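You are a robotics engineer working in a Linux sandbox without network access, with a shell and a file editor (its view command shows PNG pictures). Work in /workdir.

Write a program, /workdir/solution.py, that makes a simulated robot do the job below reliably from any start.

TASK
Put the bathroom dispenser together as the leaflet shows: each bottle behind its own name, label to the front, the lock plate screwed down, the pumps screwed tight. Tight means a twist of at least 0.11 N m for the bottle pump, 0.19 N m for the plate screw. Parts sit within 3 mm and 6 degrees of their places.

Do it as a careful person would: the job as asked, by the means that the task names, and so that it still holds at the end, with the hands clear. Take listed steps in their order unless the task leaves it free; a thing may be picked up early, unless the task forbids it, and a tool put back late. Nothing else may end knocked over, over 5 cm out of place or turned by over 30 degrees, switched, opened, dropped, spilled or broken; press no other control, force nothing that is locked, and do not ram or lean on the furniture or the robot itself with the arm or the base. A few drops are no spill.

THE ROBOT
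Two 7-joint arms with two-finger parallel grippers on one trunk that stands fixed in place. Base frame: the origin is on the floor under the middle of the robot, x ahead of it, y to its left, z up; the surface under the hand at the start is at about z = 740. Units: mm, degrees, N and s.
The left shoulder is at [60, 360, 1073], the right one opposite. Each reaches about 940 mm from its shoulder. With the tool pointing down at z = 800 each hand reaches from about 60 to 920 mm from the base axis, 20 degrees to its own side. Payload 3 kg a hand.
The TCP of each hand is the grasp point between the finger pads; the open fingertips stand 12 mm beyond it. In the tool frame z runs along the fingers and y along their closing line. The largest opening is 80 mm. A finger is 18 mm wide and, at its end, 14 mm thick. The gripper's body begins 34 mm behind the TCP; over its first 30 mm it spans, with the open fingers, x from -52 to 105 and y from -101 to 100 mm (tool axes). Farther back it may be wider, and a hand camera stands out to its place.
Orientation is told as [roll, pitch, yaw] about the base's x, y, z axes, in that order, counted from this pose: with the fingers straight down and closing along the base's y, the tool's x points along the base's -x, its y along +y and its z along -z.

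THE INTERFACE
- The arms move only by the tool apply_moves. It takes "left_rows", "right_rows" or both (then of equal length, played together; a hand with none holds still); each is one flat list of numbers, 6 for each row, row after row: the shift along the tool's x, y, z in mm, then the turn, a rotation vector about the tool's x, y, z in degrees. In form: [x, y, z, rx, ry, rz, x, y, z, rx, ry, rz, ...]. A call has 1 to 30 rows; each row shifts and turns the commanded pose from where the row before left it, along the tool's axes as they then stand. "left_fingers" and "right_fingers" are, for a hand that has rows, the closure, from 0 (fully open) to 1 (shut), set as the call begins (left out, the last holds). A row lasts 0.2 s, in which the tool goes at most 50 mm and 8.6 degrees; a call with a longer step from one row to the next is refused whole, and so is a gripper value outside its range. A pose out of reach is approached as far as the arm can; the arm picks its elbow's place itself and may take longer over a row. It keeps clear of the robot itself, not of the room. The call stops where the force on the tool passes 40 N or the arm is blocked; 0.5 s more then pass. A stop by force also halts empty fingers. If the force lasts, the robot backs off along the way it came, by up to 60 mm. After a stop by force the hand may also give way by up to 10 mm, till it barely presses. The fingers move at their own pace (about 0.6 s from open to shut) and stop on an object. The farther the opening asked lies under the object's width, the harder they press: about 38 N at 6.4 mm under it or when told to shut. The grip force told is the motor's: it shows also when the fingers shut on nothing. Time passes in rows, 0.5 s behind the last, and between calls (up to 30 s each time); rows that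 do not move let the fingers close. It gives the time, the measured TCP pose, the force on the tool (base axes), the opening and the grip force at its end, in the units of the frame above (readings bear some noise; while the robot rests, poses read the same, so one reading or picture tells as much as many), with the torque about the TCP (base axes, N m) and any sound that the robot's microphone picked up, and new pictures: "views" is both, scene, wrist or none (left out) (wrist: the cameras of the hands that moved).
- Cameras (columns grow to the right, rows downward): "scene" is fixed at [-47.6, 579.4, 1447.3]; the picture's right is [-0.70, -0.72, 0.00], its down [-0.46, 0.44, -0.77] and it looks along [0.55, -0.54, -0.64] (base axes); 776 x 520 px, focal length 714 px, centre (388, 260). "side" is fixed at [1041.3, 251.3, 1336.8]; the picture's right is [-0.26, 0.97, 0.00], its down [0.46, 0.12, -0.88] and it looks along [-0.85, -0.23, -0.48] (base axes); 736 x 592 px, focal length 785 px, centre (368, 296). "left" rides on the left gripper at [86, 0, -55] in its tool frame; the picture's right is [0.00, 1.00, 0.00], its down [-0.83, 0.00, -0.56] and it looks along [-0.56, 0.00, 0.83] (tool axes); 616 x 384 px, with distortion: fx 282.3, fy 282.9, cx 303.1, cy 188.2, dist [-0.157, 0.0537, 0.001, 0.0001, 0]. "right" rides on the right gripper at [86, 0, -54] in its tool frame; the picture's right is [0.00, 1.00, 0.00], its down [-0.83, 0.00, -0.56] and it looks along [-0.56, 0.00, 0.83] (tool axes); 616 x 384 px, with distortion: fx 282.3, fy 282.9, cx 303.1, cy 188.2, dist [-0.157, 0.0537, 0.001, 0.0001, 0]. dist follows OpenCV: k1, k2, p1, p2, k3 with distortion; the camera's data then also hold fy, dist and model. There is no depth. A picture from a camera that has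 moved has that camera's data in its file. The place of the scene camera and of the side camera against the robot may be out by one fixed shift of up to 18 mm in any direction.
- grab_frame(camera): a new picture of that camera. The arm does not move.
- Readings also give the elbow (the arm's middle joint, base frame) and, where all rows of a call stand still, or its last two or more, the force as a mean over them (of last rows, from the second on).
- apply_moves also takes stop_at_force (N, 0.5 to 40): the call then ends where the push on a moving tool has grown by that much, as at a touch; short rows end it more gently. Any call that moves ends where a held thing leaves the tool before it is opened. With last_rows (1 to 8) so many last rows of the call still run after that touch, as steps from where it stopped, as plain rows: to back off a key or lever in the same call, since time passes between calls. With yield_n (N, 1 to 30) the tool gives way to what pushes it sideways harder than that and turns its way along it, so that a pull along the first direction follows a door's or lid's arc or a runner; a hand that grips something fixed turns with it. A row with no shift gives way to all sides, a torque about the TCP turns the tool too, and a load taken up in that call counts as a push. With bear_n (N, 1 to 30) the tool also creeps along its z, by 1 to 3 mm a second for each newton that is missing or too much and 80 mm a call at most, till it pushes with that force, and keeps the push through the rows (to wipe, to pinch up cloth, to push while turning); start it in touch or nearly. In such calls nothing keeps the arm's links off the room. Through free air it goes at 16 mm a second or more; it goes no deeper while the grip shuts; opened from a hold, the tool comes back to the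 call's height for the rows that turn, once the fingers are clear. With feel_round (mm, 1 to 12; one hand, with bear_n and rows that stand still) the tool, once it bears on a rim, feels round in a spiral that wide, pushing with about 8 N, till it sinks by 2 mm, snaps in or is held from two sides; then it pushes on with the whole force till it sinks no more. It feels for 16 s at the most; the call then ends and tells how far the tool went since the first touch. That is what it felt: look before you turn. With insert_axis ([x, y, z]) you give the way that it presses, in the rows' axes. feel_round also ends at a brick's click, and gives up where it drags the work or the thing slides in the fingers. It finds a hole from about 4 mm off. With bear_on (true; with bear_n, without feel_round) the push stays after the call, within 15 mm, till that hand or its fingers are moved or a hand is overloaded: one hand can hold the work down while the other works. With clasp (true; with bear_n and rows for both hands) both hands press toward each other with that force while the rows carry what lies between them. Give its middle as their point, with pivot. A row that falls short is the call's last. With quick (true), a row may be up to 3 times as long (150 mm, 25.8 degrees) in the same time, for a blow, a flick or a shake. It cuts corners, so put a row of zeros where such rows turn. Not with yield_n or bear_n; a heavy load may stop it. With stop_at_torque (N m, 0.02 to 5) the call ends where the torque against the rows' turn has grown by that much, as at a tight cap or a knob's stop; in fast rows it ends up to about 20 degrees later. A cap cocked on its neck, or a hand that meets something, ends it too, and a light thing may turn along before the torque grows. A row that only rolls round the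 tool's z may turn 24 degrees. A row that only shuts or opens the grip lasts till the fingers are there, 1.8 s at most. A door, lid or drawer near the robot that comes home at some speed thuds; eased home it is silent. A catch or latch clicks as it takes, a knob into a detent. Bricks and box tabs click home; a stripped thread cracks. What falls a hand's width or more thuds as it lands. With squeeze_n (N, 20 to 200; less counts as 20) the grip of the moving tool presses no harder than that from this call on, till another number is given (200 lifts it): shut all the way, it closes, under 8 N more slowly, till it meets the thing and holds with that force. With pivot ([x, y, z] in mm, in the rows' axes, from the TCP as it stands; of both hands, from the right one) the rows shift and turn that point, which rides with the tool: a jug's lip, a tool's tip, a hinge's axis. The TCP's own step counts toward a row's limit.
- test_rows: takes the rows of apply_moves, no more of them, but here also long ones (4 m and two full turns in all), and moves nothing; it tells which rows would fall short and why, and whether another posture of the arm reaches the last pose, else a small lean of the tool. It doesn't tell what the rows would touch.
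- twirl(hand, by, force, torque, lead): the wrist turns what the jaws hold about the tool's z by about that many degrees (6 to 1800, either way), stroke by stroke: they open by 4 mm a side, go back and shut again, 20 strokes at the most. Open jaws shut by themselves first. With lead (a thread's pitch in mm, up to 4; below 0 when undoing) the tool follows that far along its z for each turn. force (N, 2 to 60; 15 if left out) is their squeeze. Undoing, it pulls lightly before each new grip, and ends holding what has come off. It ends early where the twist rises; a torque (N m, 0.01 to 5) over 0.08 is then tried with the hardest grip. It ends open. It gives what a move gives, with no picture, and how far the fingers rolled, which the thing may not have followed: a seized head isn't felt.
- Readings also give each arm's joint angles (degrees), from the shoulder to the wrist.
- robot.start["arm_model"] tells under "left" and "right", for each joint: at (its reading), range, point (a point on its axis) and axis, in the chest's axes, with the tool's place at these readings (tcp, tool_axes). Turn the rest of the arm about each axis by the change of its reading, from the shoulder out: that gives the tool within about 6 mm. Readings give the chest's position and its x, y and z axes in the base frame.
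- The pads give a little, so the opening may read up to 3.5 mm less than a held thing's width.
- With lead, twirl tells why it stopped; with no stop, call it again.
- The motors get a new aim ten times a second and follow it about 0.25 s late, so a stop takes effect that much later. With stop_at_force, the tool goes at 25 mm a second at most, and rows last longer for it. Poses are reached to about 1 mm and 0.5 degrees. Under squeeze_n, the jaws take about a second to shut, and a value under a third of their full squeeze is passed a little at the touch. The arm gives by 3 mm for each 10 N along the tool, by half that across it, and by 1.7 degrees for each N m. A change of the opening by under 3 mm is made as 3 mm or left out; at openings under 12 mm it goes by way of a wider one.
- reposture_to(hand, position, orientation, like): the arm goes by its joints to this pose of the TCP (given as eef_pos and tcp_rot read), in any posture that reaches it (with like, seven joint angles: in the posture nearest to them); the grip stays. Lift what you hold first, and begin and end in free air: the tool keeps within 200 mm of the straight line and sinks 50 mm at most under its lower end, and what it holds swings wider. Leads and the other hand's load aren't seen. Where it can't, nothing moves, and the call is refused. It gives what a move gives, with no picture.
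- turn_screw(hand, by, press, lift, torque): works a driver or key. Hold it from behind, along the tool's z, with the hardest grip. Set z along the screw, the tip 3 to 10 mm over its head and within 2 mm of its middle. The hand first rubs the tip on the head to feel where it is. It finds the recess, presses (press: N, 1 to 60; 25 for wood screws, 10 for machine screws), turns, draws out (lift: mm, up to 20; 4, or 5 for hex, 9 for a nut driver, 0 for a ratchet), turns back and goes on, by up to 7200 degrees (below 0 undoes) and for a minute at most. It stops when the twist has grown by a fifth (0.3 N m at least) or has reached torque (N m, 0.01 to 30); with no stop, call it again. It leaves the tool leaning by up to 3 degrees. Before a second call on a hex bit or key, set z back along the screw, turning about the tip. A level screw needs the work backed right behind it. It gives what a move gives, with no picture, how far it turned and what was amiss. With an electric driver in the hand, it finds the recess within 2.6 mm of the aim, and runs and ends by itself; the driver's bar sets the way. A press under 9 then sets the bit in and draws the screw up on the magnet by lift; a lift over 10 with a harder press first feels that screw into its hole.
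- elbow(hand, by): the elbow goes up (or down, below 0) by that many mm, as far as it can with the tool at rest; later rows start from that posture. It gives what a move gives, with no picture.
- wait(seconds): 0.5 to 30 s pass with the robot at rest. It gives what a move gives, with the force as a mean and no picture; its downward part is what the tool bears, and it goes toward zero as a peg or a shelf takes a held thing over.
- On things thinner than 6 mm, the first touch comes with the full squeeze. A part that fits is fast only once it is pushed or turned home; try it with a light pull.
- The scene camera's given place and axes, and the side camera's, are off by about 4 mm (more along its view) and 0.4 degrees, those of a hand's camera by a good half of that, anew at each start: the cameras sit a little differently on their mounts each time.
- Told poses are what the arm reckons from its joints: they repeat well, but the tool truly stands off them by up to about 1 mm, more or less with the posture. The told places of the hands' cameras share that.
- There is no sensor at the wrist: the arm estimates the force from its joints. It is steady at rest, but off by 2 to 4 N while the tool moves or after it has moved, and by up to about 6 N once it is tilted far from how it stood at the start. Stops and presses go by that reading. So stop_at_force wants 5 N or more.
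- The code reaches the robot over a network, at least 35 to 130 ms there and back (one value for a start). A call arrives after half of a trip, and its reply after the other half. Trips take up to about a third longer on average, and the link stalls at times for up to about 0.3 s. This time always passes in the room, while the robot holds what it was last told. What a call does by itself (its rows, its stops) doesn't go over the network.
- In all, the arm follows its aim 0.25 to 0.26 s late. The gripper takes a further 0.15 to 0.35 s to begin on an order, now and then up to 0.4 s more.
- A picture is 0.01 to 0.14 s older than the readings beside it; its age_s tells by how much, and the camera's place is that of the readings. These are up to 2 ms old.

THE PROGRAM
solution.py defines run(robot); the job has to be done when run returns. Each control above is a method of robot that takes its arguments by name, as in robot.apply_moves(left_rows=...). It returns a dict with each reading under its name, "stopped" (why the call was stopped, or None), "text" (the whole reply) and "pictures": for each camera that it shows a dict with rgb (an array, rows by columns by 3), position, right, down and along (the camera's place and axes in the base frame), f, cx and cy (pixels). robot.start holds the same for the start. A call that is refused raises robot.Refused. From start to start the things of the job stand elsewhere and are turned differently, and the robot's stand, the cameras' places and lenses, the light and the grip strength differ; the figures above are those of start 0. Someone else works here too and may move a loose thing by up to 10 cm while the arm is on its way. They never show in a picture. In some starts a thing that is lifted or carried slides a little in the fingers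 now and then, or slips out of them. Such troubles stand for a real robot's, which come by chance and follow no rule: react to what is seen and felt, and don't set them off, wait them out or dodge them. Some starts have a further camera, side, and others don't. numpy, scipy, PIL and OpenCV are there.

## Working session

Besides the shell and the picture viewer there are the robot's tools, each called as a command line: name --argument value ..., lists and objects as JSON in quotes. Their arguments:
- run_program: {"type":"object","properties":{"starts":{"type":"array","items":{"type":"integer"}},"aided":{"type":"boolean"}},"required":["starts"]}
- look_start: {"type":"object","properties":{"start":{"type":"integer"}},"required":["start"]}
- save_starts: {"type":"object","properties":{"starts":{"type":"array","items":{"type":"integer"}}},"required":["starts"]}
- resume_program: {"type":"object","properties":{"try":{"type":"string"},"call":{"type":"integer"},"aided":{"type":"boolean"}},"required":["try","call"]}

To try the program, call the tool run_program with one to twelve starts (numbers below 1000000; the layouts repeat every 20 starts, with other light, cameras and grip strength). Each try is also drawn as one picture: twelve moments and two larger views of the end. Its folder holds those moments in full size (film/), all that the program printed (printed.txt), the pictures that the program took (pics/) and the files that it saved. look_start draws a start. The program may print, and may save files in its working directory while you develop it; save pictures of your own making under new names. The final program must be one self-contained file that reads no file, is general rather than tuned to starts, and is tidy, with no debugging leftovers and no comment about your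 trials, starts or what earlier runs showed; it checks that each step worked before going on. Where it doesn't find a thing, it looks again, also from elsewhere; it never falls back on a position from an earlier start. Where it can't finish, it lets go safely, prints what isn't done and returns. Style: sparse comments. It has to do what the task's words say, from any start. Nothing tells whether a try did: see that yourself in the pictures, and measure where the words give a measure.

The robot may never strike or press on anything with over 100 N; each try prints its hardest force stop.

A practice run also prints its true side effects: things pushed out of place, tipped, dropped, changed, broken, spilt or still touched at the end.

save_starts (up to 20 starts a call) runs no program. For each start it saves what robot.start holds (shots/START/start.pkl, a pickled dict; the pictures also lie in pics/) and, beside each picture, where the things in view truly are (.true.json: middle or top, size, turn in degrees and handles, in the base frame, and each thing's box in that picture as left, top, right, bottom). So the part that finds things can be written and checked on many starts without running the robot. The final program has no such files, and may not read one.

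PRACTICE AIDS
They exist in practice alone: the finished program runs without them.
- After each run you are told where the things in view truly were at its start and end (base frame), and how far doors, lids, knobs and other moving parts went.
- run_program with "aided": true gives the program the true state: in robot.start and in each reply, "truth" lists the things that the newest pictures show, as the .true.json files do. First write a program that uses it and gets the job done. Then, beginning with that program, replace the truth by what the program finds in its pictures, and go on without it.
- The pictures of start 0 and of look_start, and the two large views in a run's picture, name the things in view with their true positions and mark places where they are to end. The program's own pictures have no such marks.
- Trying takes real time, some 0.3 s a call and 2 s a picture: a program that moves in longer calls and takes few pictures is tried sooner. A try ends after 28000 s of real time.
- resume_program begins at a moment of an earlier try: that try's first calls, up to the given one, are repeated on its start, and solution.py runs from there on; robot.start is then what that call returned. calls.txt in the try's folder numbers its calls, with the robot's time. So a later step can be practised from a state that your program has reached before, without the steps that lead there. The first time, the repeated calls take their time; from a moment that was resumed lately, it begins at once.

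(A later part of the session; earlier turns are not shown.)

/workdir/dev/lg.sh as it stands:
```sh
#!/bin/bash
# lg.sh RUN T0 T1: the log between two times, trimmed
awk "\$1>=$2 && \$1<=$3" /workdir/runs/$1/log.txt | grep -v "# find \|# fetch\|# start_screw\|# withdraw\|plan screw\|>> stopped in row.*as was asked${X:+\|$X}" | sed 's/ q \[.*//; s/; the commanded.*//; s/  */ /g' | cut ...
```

run_program --starts '[132,133,134,135,136,137,138,139,140,141,142,143]' --aided true

```text
start 132: the program ran to its end; ended at 2596 s after 1453 calls; force stops 1, the hardest at 40 N; side effects: none; picture: runs/076_start132/film.png
truly, at the start (base frame, mm): shampoo dispenser bottle middle [353.0, 200.0, 817.0], turned -90.0 degrees; shower gel dispenser bottle middle [498.0, 190.0, 817.0], turned -90.0 degrees; lotion dispenser bottle middle [427.0, 87.0, 817.0], turned -136.0 degrees; lock plate middle [408.0, -100.0, 764.0], turned -90.0 degrees; bottle pump middle [351.0, -305.0, 823.0], turned -90.0 degrees; bottle pump middle [392.0, -373.0, 764.0], turned -105.0 degrees; bottle pump middle [481.0, -325.0, 823.0], turned -90.0 degrees; plate screw middle [328.0, 45.0, 762.0], turned -90.0 degrees; plate screw middle [328.0, -15.0, 762.0], turned -90.0 degrees; dispenser holder middle [513.0, -100.0, 811.0], turned -90.0 degrees; cross screwdriver middle [328.0, -160.0, 765.0], turned -90.0 degrees; dispenser job board middle [428.0, -100.0, 800.0], turned -90.0 degrees; dispenser leaflet middle [685.0, -112.0, 873.0], turned -90.0 degrees
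truly, at the end (base frame, mm): shampoo dispenser bottle middle [513.0, -30.0, 829.0], turned -92.0 degrees; shower gel dispenser bottle middle [512.0, -100.0, 829.0], turned -92.0 degrees; lotion dispenser bottle middle [511.0, -170.0, 829.0], turned -92.0 degrees; lock plate middle [512.0, -100.0, 875.0], turned -91.0 degrees; bottle pump middle [505.0, -100.0, 860.0], turned -90.0 degrees; bottle pump middle [506.0, -30.0, 860.0], turned -92.0 degrees; bottle pump middle [505.0, -170.0, 860.0], turned -93.0 degrees; plate screw middle [514.0, 22.0, 873.0], turned 124.0 degrees; plate screw middle [511.0, -222.0, 873.0], turned 101.0 degrees; dispenser leaflet middle [685.0, -112.0, 873.0], turned -90.0 degrees; dispenser holder middle [512.0, -100.0, 811.0], turned -91.0 degrees; dispenser job board middle [428.0, -100.0, 800.0], turned -90.0 degrees; cross screwdriver middle [330.0, -160.0, 761.0], turned -86.0 degrees
Could not seat the shampoo bottle: the right arm was stopped: stopped in row 11 (right hand): the held thing left the tool; the commanded pose is now the measured one.
Could not seat the shower gel bottle: the shower gel bottle does not come to rest in its place.
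Could not lay the lock plate: the lock plate is not where it was.
Could not put in the left screw: the screw does not find the hole in the plate.
Could not tighten the right screw: the right arm was stopped: stopped in row 30 (right hand): the held thing left the tool; the commanded pose is now the measured one.
Could not put the screwdriver back: the left arm was stopped: stopped in row 13 (left hand): the held thing left the tool; the commanded pose is now the measured one.

start 133: the program ran to its end; ended at 2090 s after 1163 calls; force stops 0; side effects: none; picture: runs/076_start133/film.png
truly, at the start (base frame, mm): shampoo dispenser bottle middle [414.0, 183.0, 817.0], turned 51.0 degrees; shower gel dispenser bottle middle [548.0, 190.0, 817.0], turned -90.0 degrees; lotion dispenser bottle middle [482.0, 83.0, 817.0], turned 127.0 degrees; lock plate middle [458.0, -100.0, 764.0], turned -90.0 degrees; bottle pump middle [401.0, -305.0, 823.0], turned -90.0 degrees; bottle pump middle [465.0, -360.0, 764.0], turned -75.0 degrees; bottle pump middle [531.0, -325.0, 823.0], turned -90.0 degrees; plate screw middle [378.0, 45.0, 762.0], turned -90.0 degrees; plate screw middle [378.0, -15.0, 762.0], turned -90.0 degrees; dispenser leaflet middle [736.0, -129.0, 873.0], turned -92.0 degrees; dispenser holder middle [563.0, -100.0, 811.0], turned -90.0 degrees
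truly, at the end (base frame, mm): shampoo dispenser bottle middle [562.0, -31.0, 829.0], turned -91.0 degrees; shower gel dispenser bottle middle [562.0, -101.0, 829.0], turned -90.0 degrees; lotion dispenser bottle middle [563.0, -171.0, 829.0], turned -90.0 degrees; lock plate middle [563.0, -101.0, 875.0], turned -90.0 degrees; bottle pump middle [556.0, -101.0, 860.0], turned -92.0 degrees; bottle pump middle [555.0, -31.0, 860.0], turned -89.0 degrees; bottle pump middle [556.0, -171.0, 860.0], turned -90.0 degrees; plate screw middle [562.0, 21.0, 873.0], turned 72.0 degrees; plate screw middle [563.0, -223.0, 873.0], turned 106.0 degrees; dispenser leaflet middle [736.0, -129.0, 873.0], turned -92.0 degrees; dispenser holder middle [562.0, -101.0, 811.0], turned -90.0 degrees; dispenser job board middle [478.0, -100.0, 800.0], turned -90.0 degrees; cross screwdriver middle [378.0, -158.0, 765.0], turned -89.0 degrees
Could not lay the lock plate: the right arm was stopped: stopped in row 3 (right hand): the held thing left the tool; the commanded pose is now the measured one.
Could not tighten the pump on the lotion bottle: it got tight at the wrong angle.

start 134: the program ran to its end; ended at 3400 s after 2239 calls; force stops 1, the hardest at 40 N; side effects: none; picture: runs/076_start134/film.png
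truly, at the start (base frame, mm): shampoo dispenser bottle middle [403.0, 150.0, 817.0], turned -90.0 degrees; shower gel dispenser bottle middle [548.0, 140.0, 817.0], turned -90.0 degrees; lotion dispenser bottle middle [458.0, 43.0, 817.0], turned 147.0 degrees; lock plate middle [458.0, -150.0, 764.0], turned -90.0 degrees; bottle pump middle [401.0, -355.0, 823.0], turned -90.0 degrees; bottle pump middle [441.0, -445.0, 823.0], turned -90.0 degrees; bottle pump middle [531.0, -375.0, 823.0], turned -90.0 degrees; plate screw middle [378.0, -5.0, 762.0], turned -90.0 degrees; plate screw middle [378.0, -65.0, 762.0], turned -90.0 degrees; cross screwdriver middle [378.0, -210.0, 765.0], turned -90.0 degrees; dispenser holder middle [563.0, -150.0, 811.0], turned -90.0 degrees; dispenser job board middle [478.0, -150.0, 800.0], turned -90.0 degrees; dispenser leaflet middle [737.0, -143.0, 873.0], turned -90.0 degrees
truly, at the end (base frame, mm): shampoo dispenser bottle middle [550.0, -75.0, 829.0], turned -98.0 degrees; shower gel dispenser bottle middle [540.0, -145.0, 829.0], turned -98.0 degrees; lotion dispenser bottle middle [531.0, -214.0, 829.0], turned -98.0 degrees; lock plate middle [541.0, -144.0, 875.0], turned -98.0 degrees; bottle pump middle [401.0, -355.0, 823.0], turned -90.0 degrees; bottle pump middle [441.0, -445.0, 823.0], turned -90.0 degrees; bottle pump middle [531.0, -375.0, 823.0], turned -90.0 degrees; plate screw middle [557.0, -24.0, 873.0], turned 17.0 degrees; plate screw middle [524.0, -266.0, 874.0], turned 28.0 degrees
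Could not turn in the left screw: the screw does not go down its thread.
Could not put in the left screw: the screw was not found.
Could not turn in the left screw: the fingers met something on their way to the screw.
Could not turn in the left screw: the screw does not go down its thread.
Could not turn in the left screw: the screw does not go down its thread.
Could not turn in the left screw: the screw does not go down its thread.
Could not turn in the left screw: the screw does not go down its thread.
Could not put in the left screw: the screw hangs in its thread.
Could not turn in the left screw: the screw does not go down its thread.
Could not turn in the left screw: the screw does not go down its thread.
Not done: put in the left screw 12

start 135: the program ran to its end; ended at 1943 s after 1135 calls; force stops 0; side effects: none; picture: runs/076_start135/film.png
truly, at the start (base frame, mm): shampoo dispenser bottle middle [403.0, 300.0, 817.0], turned -90.0 degrees; shower gel dispenser bottle middle [539.0, 271.0, 817.0], turned 93.0 degrees; lotion dispenser bottle middle [468.0, 205.0, 817.0], turned -90.0 degrees; lock plate middle [458.0, 0.0, 764.0], turned -90.0 degrees; bottle pump middle [401.0, -205.0, 823.0], turned -90.0 degrees; bottle pump middle [441.0, -295.0, 823.0], turned -90.0 degrees; bottle pump middle [531.0, -225.0, 823.0], turned -90.0 degrees; plate screw middle [359.0, 184.0, 754.0], turned 144.0 degrees; plate screw middle [378.0, 85.0, 762.0], turned -90.0 degrees; dispenser holder middle [563.0, 0.0, 811.0], turned -90.0 degrees; dispenser leaflet middle [739.0, -82.0, 873.0], turned -90.0 degrees; dispenser job board middle [478.0, 0.0, 800.0], turned -90.0 degrees; cross screwdriver middle [378.0, -60.0, 765.0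], turned -90.0 degrees
truly, at the end (base frame, mm): shampoo dispenser bottle middle [563.0, 70.0, 829.0], turned -92.0 degrees; shower gel dispenser bottle middle [562.0, 0.0, 829.0], turned -92.0 degrees; lotion dispenser bottle middle [562.0, -70.0, 829.0], turned -92.0 degrees; lock plate middle [563.0, -1.0, 875.0], turned -91.0 degrees; bottle pump middle [556.0, 0.0, 860.0], turned -89.0 degrees; bottle pump middle [556.0, 70.0, 860.0], turned -93.0 degrees; bottle pump middle [555.0, -70.0, 860.0], turned -91.0 degrees; plate screw middle [564.0, 122.0, 873.0], turned 78.0 degrees; plate screw middle [561.0, -122.0, 873.0], turned 91.0 degrees; dispenser leaflet middle [739.0, -82.0, 873.0], turned -90.0 degrees; dispenser holder middle [562.0, 0.0, 811.0], turned -91.0 degrees; dispenser job board middle [478.0, 0.0, 800.0], turned -90.0 degrees; cross screwdriver middle [377.0, -60.0, 758.0], turned -89.0 degrees
Could not lay the lock plate: the right arm was stopped: stopped in row 1 (right hand): the held thing left the tool; the commanded pose is now the measured one.
Could not tighten the right screw: the left arm was stopped: stopped in row 7 (left hand): the held thing left the tool; the commanded pose is now the measured one.
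Could not tighten the right screw: the left arm was stopped: stopped in row 11 (left hand): the held thing left the tool; the commanded pose is now the measured one.

start 136: the program ran to its end; ended at 1493 s after 912 calls; force stops 0; side effects: none; picture: runs/076_start136/film.png
truly, at the start (base frame, mm): shampoo dispenser bottle middle [403.0, 250.0, 817.0], turned -90.0 degrees; shower gel dispenser bottle middle [559.0, 247.0, 817.0], turned 52.0 degrees; lotion dispenser bottle middle [468.0, 155.0, 817.0], turned -90.0 degrees; lock plate middle [458.0, -50.0, 764.0], turned -90.0 degrees; bottle pump middle [401.0, -255.0, 823.0], turned -90.0 degrees; bottle pump middle [441.0, -345.0, 823.0], turned -90.0 degrees; bottle pump middle [531.0, -275.0, 823.0], turned -90.0 degrees; plate screw middle [378.0, 95.0, 762.0], turned -90.0 degrees; plate screw middle [378.0, 35.0, 762.0], turned -90.0 degrees; dispenser leaflet middle [736.0, -50.0, 873.0], turned -91.0 degrees; dispenser holder middle [563.0, -50.0, 811.0], turned -90.0 degrees; cross screwdriver middle [378.0, -110.0, 765.0], turned -90.0 degrees; dispenser job board middle [478.0, -50.0, 800.0], turned -90.0 degrees
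truly, at the end (base frame, mm): shampoo dispenser bottle middle [563.0, 21.0, 829.0], turned -91.0 degrees; shower gel dispenser bottle middle [562.0, -49.0, 829.0], turned -91.0 degrees; lotion dispenser bottle middle [562.0, -120.0, 829.0], turned -91.0 degrees; lock plate middle [563.0, -48.0, 875.0], turned -90.0 degrees; bottle pump middle [556.0, -49.0, 860.0], turned -90.0 degrees; bottle pump middle [556.0, 21.0, 860.0], turned -92.0 degrees; bottle pump middle [555.0, -120.0, 860.0], turned -90.0 degrees; plate screw middle [563.0, 73.0, 873.0], turned 87.0 degrees; plate screw middle [562.0, -171.0, 873.0], turned 104.0 degrees; dispenser leaflet middle [736.0, -50.0, 873.0], turned -91.0 degrees; dispenser holder middle [562.0, -49.0, 811.0], turned -90.0 degrees; dispenser job board middle [478.0, -50.0, 800.0], turned -90.0 degrees; cross screwdriver middle [377.0, -109.0, 765.0], turned -89.0 degrees

start 137: the program ran to its end; ended at 2436 s after 1347 calls; force stops 1, the hardest at 45 N; side effects: bathset pump2 is still touched; picture: runs/076_start137/film.png
truly, at the start (base frame, mm): shampoo dispenser bottle middle [503.0, 300.0, 817.0], turned -90.0 degrees; shower gel dispenser bottle middle [661.0, 290.0, 817.0], turned 111.0 degrees; lotion dispenser bottle middle [568.0, 205.0, 817.0], turned -90.0 degrees; lock plate middle [558.0, 0.0, 764.0], turned -90.0 degrees; bottle pump middle [501.0, -205.0, 823.0], turned -90.0 degrees; bottle pump middle [541.0, -295.0, 823.0], turned -90.0 degrees; bottle pump middle [631.0, -225.0, 823.0], turned -90.0 degrees; plate screw middle [491.0, 178.0, 754.0], turned -86.0 degrees; plate screw middle [478.0, 85.0, 762.0], turned -90.0 degrees; cross screwdriver middle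 [478.0, -60.0, 765.0], turned -90.0 degrees; dispenser holder middle [663.0, 0.0, 811.0], turned -90.0 degrees; dispenser job board middle [578.0, 0.0, 800.0], turned -90.0 degrees; dispenser leaflet middle [838.0, -4.0, 873.0], turned -91.0 degrees
truly, at the end (base frame, mm): shampoo dispenser bottle middle [662.0, 68.0, 829.0], turned -91.0 degrees; shower gel dispenser bottle middle [662.0, -1.0, 829.0], turned -92.0 degrees; lotion dispenser bottle middle [661.0, -71.0, 829.0], turned -92.0 degrees; lock plate middle [662.0, -1.0, 875.0], turned -91.0 degrees; bottle pump middle [654.0, -71.0, 860.0], turned -93.0 degrees; bottle pump middle [655.0, -1.0, 860.0], turned -90.0 degrees; bottle pump middle [530.0, -243.0, 1025.0], turned -105.0 degrees; plate screw middle [663.0, 121.0, 873.0], turned -89.0 degrees; plate screw middle [660.0, -123.0, 873.0], turned 101.0 degrees; cross screwdriver middle [478.0, -61.0, 765.0], turned -91.0 degrees; dispenser job board middle [577.0, -1.0, 800.0], turned -90.0 degrees; dispenser holder middle [662.0, -1.0, 811.0], turned -91.0 degrees; dispenser leaflet middle [838.0, -4.0, 873.0], turned -91.0 degrees
Could not seat the shampoo bottle: the left arm was stopped: stopped in row 4 (left hand): the held thing left the tool; the commanded pose is now the measured one.
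Could not seat the shower gel bottle: the left arm was stopped: stopped in row 20 (left hand): the force on the tool passed its limit at 45 N (the readings are from after the stop); the commanded pose is now the measured one.
Could not seat the shower gel bottle: the shower gel bottle does not come to rest in its place.
Could not tighten the left screw: the right arm was stopped: stopped in row 11 (right hand): the held thing left the tool; the commanded pose is now the measured one.
Could not put a pump on the lotion bottle: the right arm was stopped: stopped in row 13 (right hand): the held thing left the tool; the commanded pose is now the measured one.
Could not put a pump on the shampoo bottle: the pump slipped in the fingers.
Could not put a pump on the shampoo bottle: the pump slipped in the fingers.
Could not put a pump on the shampoo bottle: the pump does not come to rest in its place.
Could not take stock: the pump does not come to rest in its place.
Could not put a pump on the shampoo bottle: the pump does not come to rest in its place.
Could not put a pump on the shampoo bottle: the pump does not come to rest in its place.
Could not put a pump on the shampoo bottle: the pump does not come to rest in its place.
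Could not take stock: the pump does not come to rest in its place.
Could not put a pump on the shampoo bottle: the pump does not come to rest in its place.
Could not put a pump on the shampoo bottle: the pump does not come to rest in its place.
Not done: put a pump on the shampoo bottle 3

start 138: the program ran to its end; ended at 1926 s after 1158 calls; force stops 0; side effects: none; picture: runs/076_start138/film.png
truly, at the start (base frame, mm): shampoo dispenser bottle middle [453.0, 150.0, 817.0], turned -90.0 degrees; shower gel dispenser bottle middle [598.0, 140.0, 817.0], turned -90.0 degrees; lotion dispenser bottle middle [518.0, 55.0, 817.0], turned -90.0 degrees; lock plate middle [508.0, -150.0, 764.0], turned -90.0 degrees; bottle pump middle [451.0, -355.0, 823.0], turned -90.0 degrees; bottle pump middle [502.0, -394.0, 764.0], turned 108.0 degrees; bottle pump middle [581.0, -375.0, 823.0], turned -90.0 degrees; plate screw middle [428.0, -5.0, 762.0], turned -90.0 degrees; plate screw middle [428.0, -65.0, 762.0], turned -90.0 degrees; cross screwdriver middle [428.0, -210.0, 765.0], turned -90.0 degrees; dispenser job board middle [528.0, -150.0, 800.0], turned -90.0 degrees; dispenser holder middle [613.0, -150.0, 811.0], turned -90.0 degrees; dispenser leaflet middle [785.0, -150.0, 873.0], turned -90.0 degrees
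truly, at the end (base frame, mm): shampoo dispenser bottle middle [611.0, -80.0, 829.0], turned -91.0 degrees; shower gel dispenser bottle middle [611.0, -150.0, 829.0], turned -91.0 degrees; lotion dispenser bottle middle [611.0, -220.0, 829.0], turned -91.0 degrees; lock plate middle [612.0, -150.0, 875.0], turned -90.0 degrees; bottle pump middle [605.0, -150.0, 860.0], turned -90.0 degrees; bottle pump middle [604.0, -80.0, 860.0], turned -91.0 degrees; bottle pump middle [605.0, -220.0, 860.0], turned -90.0 degrees; plate screw middle [612.0, -272.0, 873.0], turned 100.0 degrees; plate screw middle [611.0, -28.0, 873.0], turned 119.0 degrees; dispenser leaflet middle [785.0, -150.0, 873.0], turned -90.0 degrees; dispenser holder middle [611.0, -150.0, 811.0], turned -90.0 degrees; dispenser job board middle [528.0, -150.0, 800.0], turned -90.0 degrees; cross screwdriver middle [427.0, -208.0, 765.0], turned -90.0 degrees
Could not put in the right screw: the screw does not find the hole in the plate.

start 139: the program ran to its end; ended at 1896 s after 1177 calls; force stops 2, the hardest at 40 N; side effects: none; picture: runs/076_start139/film.png
truly, at the start (base frame, mm): shampoo dispenser bottle middle [453.0, 150.0, 817.0], turned -90.0 degrees; shower gel dispenser bottle middle [598.0, 140.0, 817.0], turned -90.0 degrees; lotion dispenser bottle middle [529.0, 67.0, 817.0], turned -135.0 degrees; lock plate middle [508.0, -150.0, 764.0], turned -90.0 degrees; bottle pump middle [451.0, -355.0, 823.0], turned -90.0 degrees; bottle pump middle [501.0, -403.0, 764.0], turned 84.0 degrees; bottle pump middle [581.0, -375.0, 823.0], turned -90.0 degrees; plate screw middle [428.0, -5.0, 762.0], turned -90.0 degrees; plate screw middle [428.0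, -65.0, 762.0], turned -90.0 degrees; cross screwdriver middle [428.0, -210.0, 765.0], turned -90.0 degrees; dispenser job board middle [528.0, -150.0, 800.0], turned -90.0 degrees; dispenser holder middle [613.0, -150.0, 811.0], turned -90.0 degrees; dispenser leaflet middle [793.0, -160.0, 873.0], turned -90.0 degrees
truly, at the end (base frame, mm): shampoo dispenser bottle middle [597.0, -65.0, 829.0], turned -96.0 degrees; shower gel dispenser bottle middle [589.0, -134.0, 829.0], turned -96.0 degrees; lotion dispenser bottle middle [581.0, -204.0, 829.0], turned -96.0 degrees; lock plate middle [589.0, -134.0, 875.0], turned -97.0 degrees; bottle pump middle [582.0, -134.0, 860.0], turned -96.0 degrees; bottle pump middle [590.0, -65.0, 860.0], turned -92.0 degrees; bottle pump middle [574.0, -203.0, 860.0], turned -95.0 degrees; plate screw middle [603.0, -13.0, 873.0], turned 90.0 degrees; plate screw middle [575.0, -256.0, 873.0], turned 103.0 degrees
Could not put in the left screw: the screw does not come to rest in its place.
Could not tighten the pump on the shampoo bottle: the pump is not where it was.
Could not tighten the pump on the shampoo bottle: the pump is not where it was.
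Could not tighten the pump on the shampoo bottle: the fingers caught on the pump.
Could not tighten the pump on the shampoo bottle: the pump is not where it was.
Could not tighten the pump on the shampoo bottle: the fingers met something on their way to the pump.
Could not tighten the pump on the shampoo bottle: the fingers met something on their way to the pump.
Could not tighten the pump on the shampoo bottle: the fingers met something on their way to the pump.
Could not tighten the pump on the shampoo bottle: the fingers met something on their way to the pump.
Not done: tighten the pump on the shampoo bottle 2

start 140: the program ran to its end; ended at 3112 s after 1643 calls; force stops 1, the hardest at 40 N; side effects: none; picture: runs/076_start140/film.png
truly, at the start (base frame, mm): shampoo dispenser bottle middle [353.0, 350.0, 817.0], turned -90.0 degrees; shower gel dispenser bottle middle [498.0, 340.0, 817.0], turned -90.0 degrees; lotion dispenser bottle middle [431.0, 248.0, 817.0], turned 115.0 degrees; lock plate middle [408.0, 50.0, 764.0], turned -90.0 degrees; bottle pump middle [351.0, -155.0, 823.0], turned -90.0 degrees; bottle pump middle [391.0, -191.0, 764.0], turned 63.0 degrees; bottle pump middle [501.0, -145.0, 765.0], turned -65.0 degrees; plate screw middle [328.0, 195.0, 762.0], turned -90.0 degrees; plate screw middle [328.0, 135.0, 762.0], turned -90.0 degrees; dispenser holder middle [513.0, 50.0, 811.0], turned -90.0 degrees; dispenser job board middle [428.0, 50.0, 800.0], turned -90.0 degrees; dispenser leaflet middle [690.0, 59.0, 873.0], turned -90.0 degrees; cross screwdriver middle [328.0, -10.0, 765.0], turned -90.0 degrees
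truly, at the end (base frame, mm): shampoo dispenser bottle middle [513.0, 121.0, 829.0], turned -91.0 degrees; shower gel dispenser bottle middle [512.0, 51.0, 829.0], turned -91.0 degrees; lotion dispenser bottle middle [512.0, -19.0, 829.0], turned -91.0 degrees; lock plate middle [513.0, 50.0, 875.0], turned 90.0 degrees; bottle pump middle [505.0, -19.0, 860.0], turned -90.0 degrees; bottle pump middle [506.0, 121.0, 860.0], turned -90.0 degrees; bottle pump middle [506.0, 50.0, 860.0], turned -89.0 degrees; plate screw middle [513.0, 173.0, 873.0], turned -80.0 degrees; plate screw middle [512.0, -71.0, 873.0], turned 108.0 degrees; dispenser leaflet middle [690.0, 59.0, 873.0], turned -90.0 degrees; dispenser holder middle [512.0, 51.0, 811.0], turned -90.0 degrees; dispenser job board middle [428.0, 50.0, 800.0], turned -90.0 degrees; cross screwdriver middle [331.0, -11.0, 761.0], turned -87.0 degrees
Could not lay the lock plate: the right arm was stopped: stopped in row 9 (right hand): the held thing left the tool; the commanded pose is now the measured one.
Could not lay the lock plate: the lock plate is not where it was.
Could not put in the left screw: the right arm was stopped: stopped in row 8 (right hand): the held thing left the tool; the commanded pose is now the measured one.
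Could not tighten the left screw: the right arm was stopped: stopped in row 17 (right hand): the held thing left the tool; the commanded pose is now the measured one.
Could not tighten the left screw: the right arm was stopped: out of reach.
Could not tighten the left screw: the screwdriver's bit does not reach the plate where it should.
Could not tighten the pump on the shampoo bottle: it got tight at the wrong angle.

start 141: the program ran to its end; ended at 1542 s after 930 calls; force stops 0; side effects: none; picture: runs/076_start141/film.png
truly, at the start (base frame, mm): shampoo dispenser bottle middle [353.0, 200.0, 817.0], turned -90.0 degrees; shower gel dispenser bottle middle [498.0, 190.0, 817.0], turned -90.0 degrees; lotion dispenser bottle middle [431.0, 123.0, 817.0], turned 102.0 degrees; lock plate middle [408.0, -100.0, 764.0], turned -90.0 degrees; bottle pump middle [351.0, -305.0, 823.0], turned -90.0 degrees; bottle pump middle [391.0, -395.0, 823.0], turned -90.0 degrees; bottle pump middle [481.0, -325.0, 823.0], turned -90.0 degrees; plate screw middle [328.0, 45.0, 762.0], turned -90.0 degrees; plate screw middle [328.0, -15.0, 762.0], turned -90.0 degrees; cross screwdriver middle [328.0, -160.0, 765.0], turned -90.0 degrees; dispenser holder middle [513.0, -100.0, 811.0], turned -90.0 degrees; dispenser job board middle [428.0, -100.0, 800.0], turned -90.0 degrees; dispenser leaflet middle [685.0, -100.0, 873.0], turned -90.0 degrees
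truly, at the end (base frame, mm): shampoo dispenser bottle middle [512.0, -30.0, 829.0], turned -91.0 degrees; shower gel dispenser bottle middle [512.0, -100.0, 829.0], turned -91.0 degrees; lotion dispenser bottle middle [512.0, -170.0, 829.0], turned -91.0 degrees; lock plate middle [512.0, -100.0, 875.0], turned -90.0 degrees; bottle pump middle [505.0, -100.0, 860.0], turned -90.0 degrees; bottle pump middle [505.0, -30.0, 860.0], turned -93.0 degrees; bottle pump middle [505.0, -170.0, 860.0], turned -91.0 degrees; plate screw middle [512.0, 22.0, 873.0], turned 135.0 degrees; plate screw middle [512.0, -222.0, 873.0], turned 104.0 degrees; dispenser leaflet middle [685.0, -100.0, 873.0], turned -90.0 degrees; dispenser holder middle [512.0, -100.0, 811.0], turned -90.0 degrees; dispenser job board middle [428.0, -100.0, 800.0], turned -90.0 degrees; cross screwdriver middle [326.0, -159.0, 765.0], turned -90.0 degrees

start 142: the program ran to its end; ended at 2092 s after 1336 calls; force stops 0; side effects: none; picture: runs/076_start142/film.png
truly, at the start (base frame, mm): shampoo dispenser bottle middle [303.0, 200.0, 817.0], turned -90.0 degrees; shower gel dispenser bottle middle [434.0, 210.0, 817.0], turned 135.0 degrees; lotion dispenser bottle middle [355.0, 97.0, 817.0], turned -70.0 degrees; lock plate middle [358.0, -100.0, 764.0], turned -90.0 degrees; bottle pump middle [301.0, -305.0, 823.0], turned -90.0 degrees; bottle pump middle [341.0, -395.0, 823.0], turned -90.0 degrees; bottle pump middle [431.0, -325.0, 823.0], turned -90.0 degrees; dispenser leaflet middle [635.0, -100.0, 873.0], turned -90.0 degrees; dispenser holder middle [463.0, -100.0, 811.0], turned -90.0 degrees
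truly, at the end (base frame, mm): shampoo dispenser bottle middle [462.0, -30.0, 829.0], turned -91.0 degrees; shower gel dispenser bottle middle [463.0, -100.0, 829.0], turned -91.0 degrees; lotion dispenser bottle middle [463.0, -170.0, 829.0], turned -91.0 degrees; lock plate middle [462.0, -100.0, 875.0], turned -90.0 degrees; bottle pump middle [456.0, -100.0, 860.0], turned -89.0 degrees; bottle pump middle [456.0, -30.0, 860.0], turned -88.0 degrees; bottle pump middle [456.0, -170.0, 860.0], turned -89.0 degrees; plate screw middle [463.0, -222.0, 873.0], turned 147.0 degrees; plate screw middle [462.0, 22.0, 873.0], turned 122.0 degrees; dispenser leaflet middle [635.0, -100.0, 873.0], turned -90.0 degrees; dispenser holder middle [463.0, -100.0, 811.0], turned -90.0 degrees; dispenser job board middle [378.0, -100.0, 800.0], turned -90.0 degrees; cross screwdriver middle [278.0, -160.0, 765.0], turned -90.0 degrees
Could not put in the right screw: the screw's head does not show where it should.
Could not turn in the right screw: the screw was not gripped well.
Could not put in the right screw: the fingers met something on their way to the screw.

start 143: the program ran to its end; ended at 2351 s after 1349 calls; force stops 0; side effects: none; picture: runs/076_start143/film.png
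truly, at the start (base frame, mm): shampoo dispenser bottle middle [294.0, 212.0, 817.0], turned -7.0 degrees; shower gel dispenser bottle middle [454.0, 183.0, 817.0], turned -35.0 degrees; lotion dispenser bottle middle [368.0, 155.0, 817.0], turned -90.0 degrees; lock plate middle [358.0, -50.0, 764.0], turned -90.0 degrees; bottle pump middle [301.0, -255.0, 823.0], turned -90.0 degrees; bottle pump middle [341.0, -345.0, 823.0], turned -90.0 degrees; bottle pump middle [431.0, -275.0, 823.0], turned -90.0 degrees; plate screw middle [278.0, 95.0, 762.0], turned -90.0 degrees; plate screw middle [278.0, 35.0, 762.0], turned -90.0 degrees; dispenser leaflet middle [640.0, -47.0, 873.0], turned -90.0 degrees; dispenser holder middle [463.0, -50.0, 811.0], turned -90.0 degrees; dispenser job board middle [378.0, -50.0, 800.0], turned -90.0 degrees; cross screwdriver middle [278.0, -110.0, 765.0], turned -90.0 degrees
truly, at the end (base frame, mm): shampoo dispenser bottle middle [463.0, 20.0, 829.0], turned -92.0 degrees; shower gel dispenser bottle middle [462.0, -50.0, 829.0], turned -91.0 degrees; lotion dispenser bottle middle [462.0, -120.0, 829.0], turned -91.0 degrees; lock plate middle [462.0, -49.0, 875.0], turned -90.0 degrees; bottle pump middle [456.0, -50.0, 860.0], turned -91.0 degrees; bottle pump middle [456.0, 20.0, 860.0], turned -91.0 degrees; bottle pump middle [455.0, -120.0, 860.0], turned -92.0 degrees; plate screw middle [462.0, -172.0, 873.0], turned 110.0 degrees; plate screw middle [463.0, 72.0, 873.0], turned -49.0 degrees; dispenser leaflet middle [640.0, -47.0, 873.0], turned -90.0 degrees; dispenser holder middle [462.0, -50.0, 811.0], turned -90.0 degrees; dispenser job board middle [378.0, -50.0, 800.0], turned -90.0 degrees; cross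 screwdriver middle [282.0, -118.0, 763.0], turned -86.0 degrees
Could not put in the right screw: the screw's head does not show where it should.
Could not put in the left screw: the right arm was stopped: stopped in row 6 (right hand): the held thing left the tool; the commanded pose is now the measured one.
Could not tighten the right screw: the right arm was stopped: stopped in row 6 (right hand): the held thing left the tool; the commanded pose is now the measured one.
Could not tighten the right screw: the screw does not get tight.
```

```bash
cd /workdir; grep -a "=====\|PRINT" runs/076_start134/log.txt | cut -c1-130 | head -60
```

```text
 ===== find the parts call None
  84 ===== seat the lotion bottle call 38
 147 ===== seat the shampoo bottle call 77
 212 ===== lay the lock plate aside call 114
 283 ===== seat the shower gel bottle call 143
 368 ===== lay the lock plate call 185
 418 ===== put in the right screw call 218
 458 ===== turn in the right screw call 251
 626 ===== put in the left screw call 376
 684 ===== turn in the left screw call 423
1008 PRINT Could not turn in the left screw: the screw does not go down its thread.
1025 ===== put in the left screw call 682
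1112 PRINT Could not put in the left screw: the screw was not found.
1130 ===== put in the left screw call 723
1153 ===== turn in the left screw call 732
1337 PRINT Could not turn in the left screw: the fingers met something on their way to the screw.
1378 ===== turn in the left screw call 895
1605 PRINT Could not turn in the left screw: the screw does not go down its thread.
1622 ===== put in the left screw call 1080
1693 ===== turn in the left screw call 1102
1910 PRINT Could not turn in the left screw: the screw does not go down its thread.
1928 ===== put in the left screw call 1282
2000 ===== turn in the left screw call 1305
2237 PRINT Could not turn in the left screw: the screw does not go down its thread.
2254 ===== put in the left screw call 1501
2326 ===== turn in the left screw call 1524
2549 PRINT Could not turn in the left screw: the screw does not go down its thread.
2567 ===== put in the left screw call 1708
2673 PRINT Could not put in the left screw: the screw hangs in its thread.
2779 ===== put in the left screw call 1804
2838 ===== turn in the left screw call 1825
3065 PRINT Could not turn in the left screw: the screw does not go down its thread.
3082 ===== put in the left screw call 2016
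3144 ===== turn in the left screw call 2039
3384 PRINT Could not turn in the left screw: the screw does not go down its thread.
3384 PRINT Not done: put in the left screw 12
```

```bash
cd /workdir; X="settle\| view " W=165 dev/lg.sh 076_start134 626 1010 | head -90
```

```text
 626 proud 1.9 | err -2.2 -0.0 -0.5 tyaw 119 tilt 0
 626 ===== put in the left screw call 376
 630 fit screw m1.00 v74 [378.1 -4.5 768.6] yaw -0.1 tilt 0.0 d [-0.3 0.6 0. ] 0.0 | err 0.1 0.5 -1.4 tyaw 0 tilt 0
 636 fit holder m0.88 v75 [ 563. -150.2 748.6] yaw -0.3 tilt 0.0 d [-0.1 -0.7 0. ] 0.3 | err 1.0 -0.2 0.6 tyaw 0 tilt 0
 639 fit lock plate m0.85 v76 [ 561.9 -150.1 870.6] yaw -0.2 tilt 0.0 d [1.9 0.6 0. ] 0.2 | err 0.9 0.9 -1.9 tyaw 0 tilt 0
 639 # pick screw call 382
 642 fit screw m0.96 v77 [378.4 -4.6 768.6] yaw -0.1 tilt 0.0 d [ 0.4 -0.1 0. ] 0.0 | err 0.4 0.4 -1.4 tyaw 0 tilt 0
 644 fit screw m0.90 v78 [380.2 -4.9 768.6] yaw -0.1 tilt 0.0 d [ 1.8 -0.3 0. ] 0.0 | err 2.2 0.1 -1.4 tyaw 0 tilt 0
 647 sink -> False r [380.4 -4.7 778.3] [0.0, -0.1, 0.0] F [-1.3, -3.1, 3.5] Tz 0.14 w 20.1
 648 shut w 8.1
 648 close_on -> None r [380.5 -4.6 778.3] [0.0, -0.1, 0.0] F [-0.8, -3.1, 3.7] Tz 0.1 w 8.1
 648 is_caught -> False r [380.5 -4.6 778.3] [0.0, -0.1, 0.0] F [-0.8, -3.1, 3.7] Tz 0.1 w 8.1
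 649 # hover call 390
 649 low way [380.2 -4.9 804.3] [442.5 -28.1 804.3] [442.5 -28.1 942.3] [562.5 -28.1 942.3] [562.5 -28.1 918.3]
 655 fit lock plate m0.86 v79 [ 563. -151. 870.6] yaw -0.3 tilt 0.0 d [ 1.1 -0.8 0. ] 0.1 | err 2.0 0.0 -1.9 tyaw 0 tilt 0
 657 fit lock plate m0.75 v80 [ 563.3 -151.2 870.6] yaw -0.1 tilt 0.0 d [ 0.4 -0.3 0. ] 0.1 | err 2.3 -0.2 -1.9 tyaw 0 tilt 0
 661 sink -> True r [564.4 -37.1 901.8] [0.0, -0.1, 0.0] F [-0.6, -2.3, 0.8] Tz 0.11 w 8.1
 661 lower -> 0.5 r [564.4 -37.1 901.8] [0.0, -0.1, 0.0] F [-0.6, -2.3, 0.8] Tz 0.11 w 8.1
 665 fit screw hole m1.00 v81 [564.2 -29.2 875.6] yaw 0.0 tilt 0.0 d [0.6 0.1 0. ] 0.0 | err 2.2 -0.2 -15.9 tyaw 0 tilt 1
 665 fit screw's he m1.00 v81 [565.4 -29.3 896.6] yaw 0.0 tilt 0.0 d [ 1.5 -0.1 0. ] 0.0 
 669 fit screw hole m1.00 v82 [564.3 -29.1 875.6] yaw 0.0 tilt 0.0 d [0.1 0.1 0. ] 0.0 | err 4.3 -0.1 -15.9 tyaw 0 tilt 1
 669 fit screw's he m1.00 v82 [564.1 -28.8 896.7] yaw 0.0 tilt 0.0 d [ 0. -0. 0.] 0.0 
 672 sink -> True r [563. -29.1 901.7] [0.0, 0.3, -0.2] F [-1.3, -2.1, -0.7] Tz 0.09 w 8.1
 675 fit screw hole m1.00 v83 [564.3 -29.2 875.6] yaw 0.0 tilt 0.0 d [-0.1 -0.1 0. ] 0.0 | err 3.3 -0.2 -15.9 tyaw 0 tilt 1
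 675 fit screw's he m1.00 v83 [564.4 -29.1 896.9] yaw 0.0 tilt 0.0 d [0. 0. 0.] 0.0 
 679 sink -> False r [563.8 -28.8 897.8] [0.2, -0.1, -0.2] F [-0.6, -1.3, -1.9] Tz 0.28 w 8.1
 681 sink -> True r [563.6 -28.6 894.6] [0.2, -0.1, -0.2] F [-0.7, -1.6, -1.7] Tz 0.13 w 7.8
 681 lower -> 0.1 r [563.6 -28.6 894.6] [0.2, -0.1, -0.2] F [-0.7, -1.6, -1.7] Tz 0.13 w 7.8
 684 ===== turn in the left screw call 423
 684 # run_down call 423
 694 sink -> True r [564.2 -29.3 899. ] [0.4, 0.1, 171.6] F [0.1, -3.0, 0.7] Tz 0.19 w 0.0
 696 proud 6.6 | err 1.3 -1.2 0.2 tyaw -75 tilt 0
 700 sink -> False r [564.1 -29.6 894.9] [0.0, -0.2, 171.5] F [-0.1, -4.1, 0.1] Tz 0.11 w 20.1
 744 sink -> True r [564. -29.1 898.1] [-0.1, 0.1, 171.4] F [-1.0, -2.7, -0.9] Tz 0.05 w 0.0
 746 proud 5.7 | err 2.3 -0.2 -0.7 tyaw -88 tilt 0
 747 fit screw m0.82 v86 [561.5 -28.4 885.3] yaw -0.1 tilt 0.0 d [-2.7 0.8 0. ] 0.0 | err -0.5 0.6 -0.7 tyaw -88 tilt 0
 749 sink -> False r [562.1 -27.9 894.2] [0.2, -0.3, 171.4] F [-0.5, -1.9, -0.4] Tz 0.04 w 20.1
 896 sink -> True r [564.7 -29.2 894. ] [0.2, -0.4, 171.2] F [0.0, -2.1, 1.8] Tz 0.09 w 0.0
 898 proud 1.6 | err 3.3 -1.2 0.2 tyaw 129 tilt 0
 899 fit screw m0.44 v88 [566.1 -29.3 881.2] yaw -0.1 tilt 0.0 d [ 1.9 -0.1 0. ] 0.0 | err 5.1 -1.3 0.2 tyaw 129 tilt 0
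 901 sink -> False r [564.8 -29.3 890. ] [0.2, -0.4, 171.2] F [-1.4, -0.9, 2.5] Tz 0.11 w 20.1
 949 sink -> True r [563.8 -29.5 893.8] [0.2, -0.4, 171.3] F [0.4, -1.1, 0.0] Tz 0.1 w 0.0
 951 proud 1.4 | err 2.3 -1.2 0.0 tyaw 127 tilt 0
 952 fit screw m0.48 v90 [563.2 -29.2 881. ] yaw -0.1 tilt 0.0 d [-1. 0. 0.] 0.0 | err 1.2 -1.2 0.0 tyaw 127 tilt 0
 954 sink -> False r [563. -28.7 890. ] [0.2, -0.4, 171.3] F [-0.1, -1.8, 1.8] Tz 0.07 w 19.8
1006 sink -> True r [564. -28.9 894.1] [0.2, -0.7, 171.5] F [1.2, -2.4, -0.2] Tz 0.13 w 0.0
1008 proud 1.7 | err 2.3 -1.2 0.3 tyaw 125 tilt 0
1008 PRINT Could not turn in the left screw: the screw does not go down its thread.
```

```bash
cd /workdir; grep -a "=====\|PRINT" runs/076_start139/log.txt | cut -c1-130 | tail -26; grep -a "passed its limit" runs/076_start139/log.txt | cut -c1-150; echo; grep -a "=====\|PRINT" runs/076_start137/log.txt | cut -c1-130 | tail -26
```

```text
 790 ===== turn in the right screw call 525
 863 ===== tighten the right screw call 581
 960 ===== tighten the left screw call 635
1000 ===== put the screwdriver back call 664
1056 ===== put a pump on the lotion bottle call 687
1109 ===== tighten the pump on the lotion bottle call 716
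1213 ===== put a pump on the shower gel bottle call 773
1273 ===== tighten the pump on the shower gel bottle call 807
1373 ===== put a pump on the shampoo bottle call 863
1589 ===== tighten the pump on the shampoo bottle call 964
1682 PRINT Could not tighten the pump on the shampoo bottle: the pump is not where it was.
1698 ===== tighten the pump on the shampoo bottle call 1026
1732 PRINT Could not tighten the pump on the shampoo bottle: the pump is not where it was.
1747 ===== tighten the pump on the shampoo bottle call 1061
1770 PRINT Could not tighten the pump on the shampoo bottle: the fingers caught on the pump.
1784 ===== tighten the pump on the shampoo bottle call 1089
1789 PRINT Could not tighten the pump on the shampoo bottle: the pump is not where it was.
1803 ===== tighten the pump on the shampoo bottle call 1105
1812 PRINT Could not tighten the pump on the shampoo bottle: the fingers met something on their way to the pump.
1826 ===== tighten the pump on the shampoo bottle call 1123
1836 PRINT Could not tighten the pump on the shampoo bottle: the fingers met something on their way to the pump.
1850 ===== tighten the pump on the shampoo bottle call 1142
1859 PRINT Could not tighten the pump on the shampoo bottle: the fingers met something on their way to the pump.
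1873 ===== tighten the pump on the shampoo bottle call 1160
1882 PRINT Could not tighten the pump on the shampoo bottle: the fingers met something on their way to the pump.
1882 PRINT Not done: tighten the pump on the shampoo bottle 2
 585    >> stopped in row 2 (right hand): the force on the tool passed its limit at 40 N (the readings are from after the stop); the commande
 586    >> stopped in row 2 (right hand): the force on the tool passed its limit at 40 N (the readings are from after the stop); the commande

1303 ===== put the screwdriver back call 790
1343 ===== put a pump on the lotion bottle call 810
1371 PRINT Could not put a pump on the lotion bottle: the right arm was stopped: stopped in row 13 (right hand): the held thing le
1400 ===== put a pump on the lotion bottle call 846
1499 ===== tighten the pump on the lotion bottle call 904
1598 ===== put a pump on the shower gel bottle call 959
1654 ===== tighten the pump on the shower gel bottle call 993
1755 ===== put a pump on the shampoo bottle call 1050
1820 PRINT Could not put a pump on the shampoo bottle: the pump slipped in the fingers.
1850 ===== put a pump on the shampoo bottle call 1091
1919 PRINT Could not put a pump on the shampoo bottle: the pump slipped in the fingers.
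1941 ===== put a pump on the shampoo bottle call 1122
2034 PRINT Could not put a pump on the shampoo bottle: the pump does not come to rest in its place.
2106 PRINT Could not take stock: the pump does not come to rest in its place.
2126 ===== put a pump on the shampoo bottle call 1180
2162 PRINT Could not put a pump on the shampoo bottle: the pump does not come to rest in its place.
2182 ===== put a pump on the shampoo bottle call 1210
2217 PRINT Could not put a pump on the shampoo bottle: the pump does not come to rest in its place.
2235 ===== put a pump on the shampoo bottle call 1237
2262 PRINT Could not put a pump on the shampoo bottle: the pump does not come to rest in its place.
2309 PRINT Could not take stock: the pump does not come to rest in its place.
2327 ===== put a pump on the shampoo bottle call 1287
2353 PRINT Could not put a pump on the shampoo bottle: the pump does not come to rest in its place.
2371 ===== put a pump on the shampoo bottle call 1311
2396 PRINT Could not put a pump on the shampoo bottle: the pump does not come to rest in its place.
2396 PRINT Not done: put a pump on the shampoo bottle 3
```

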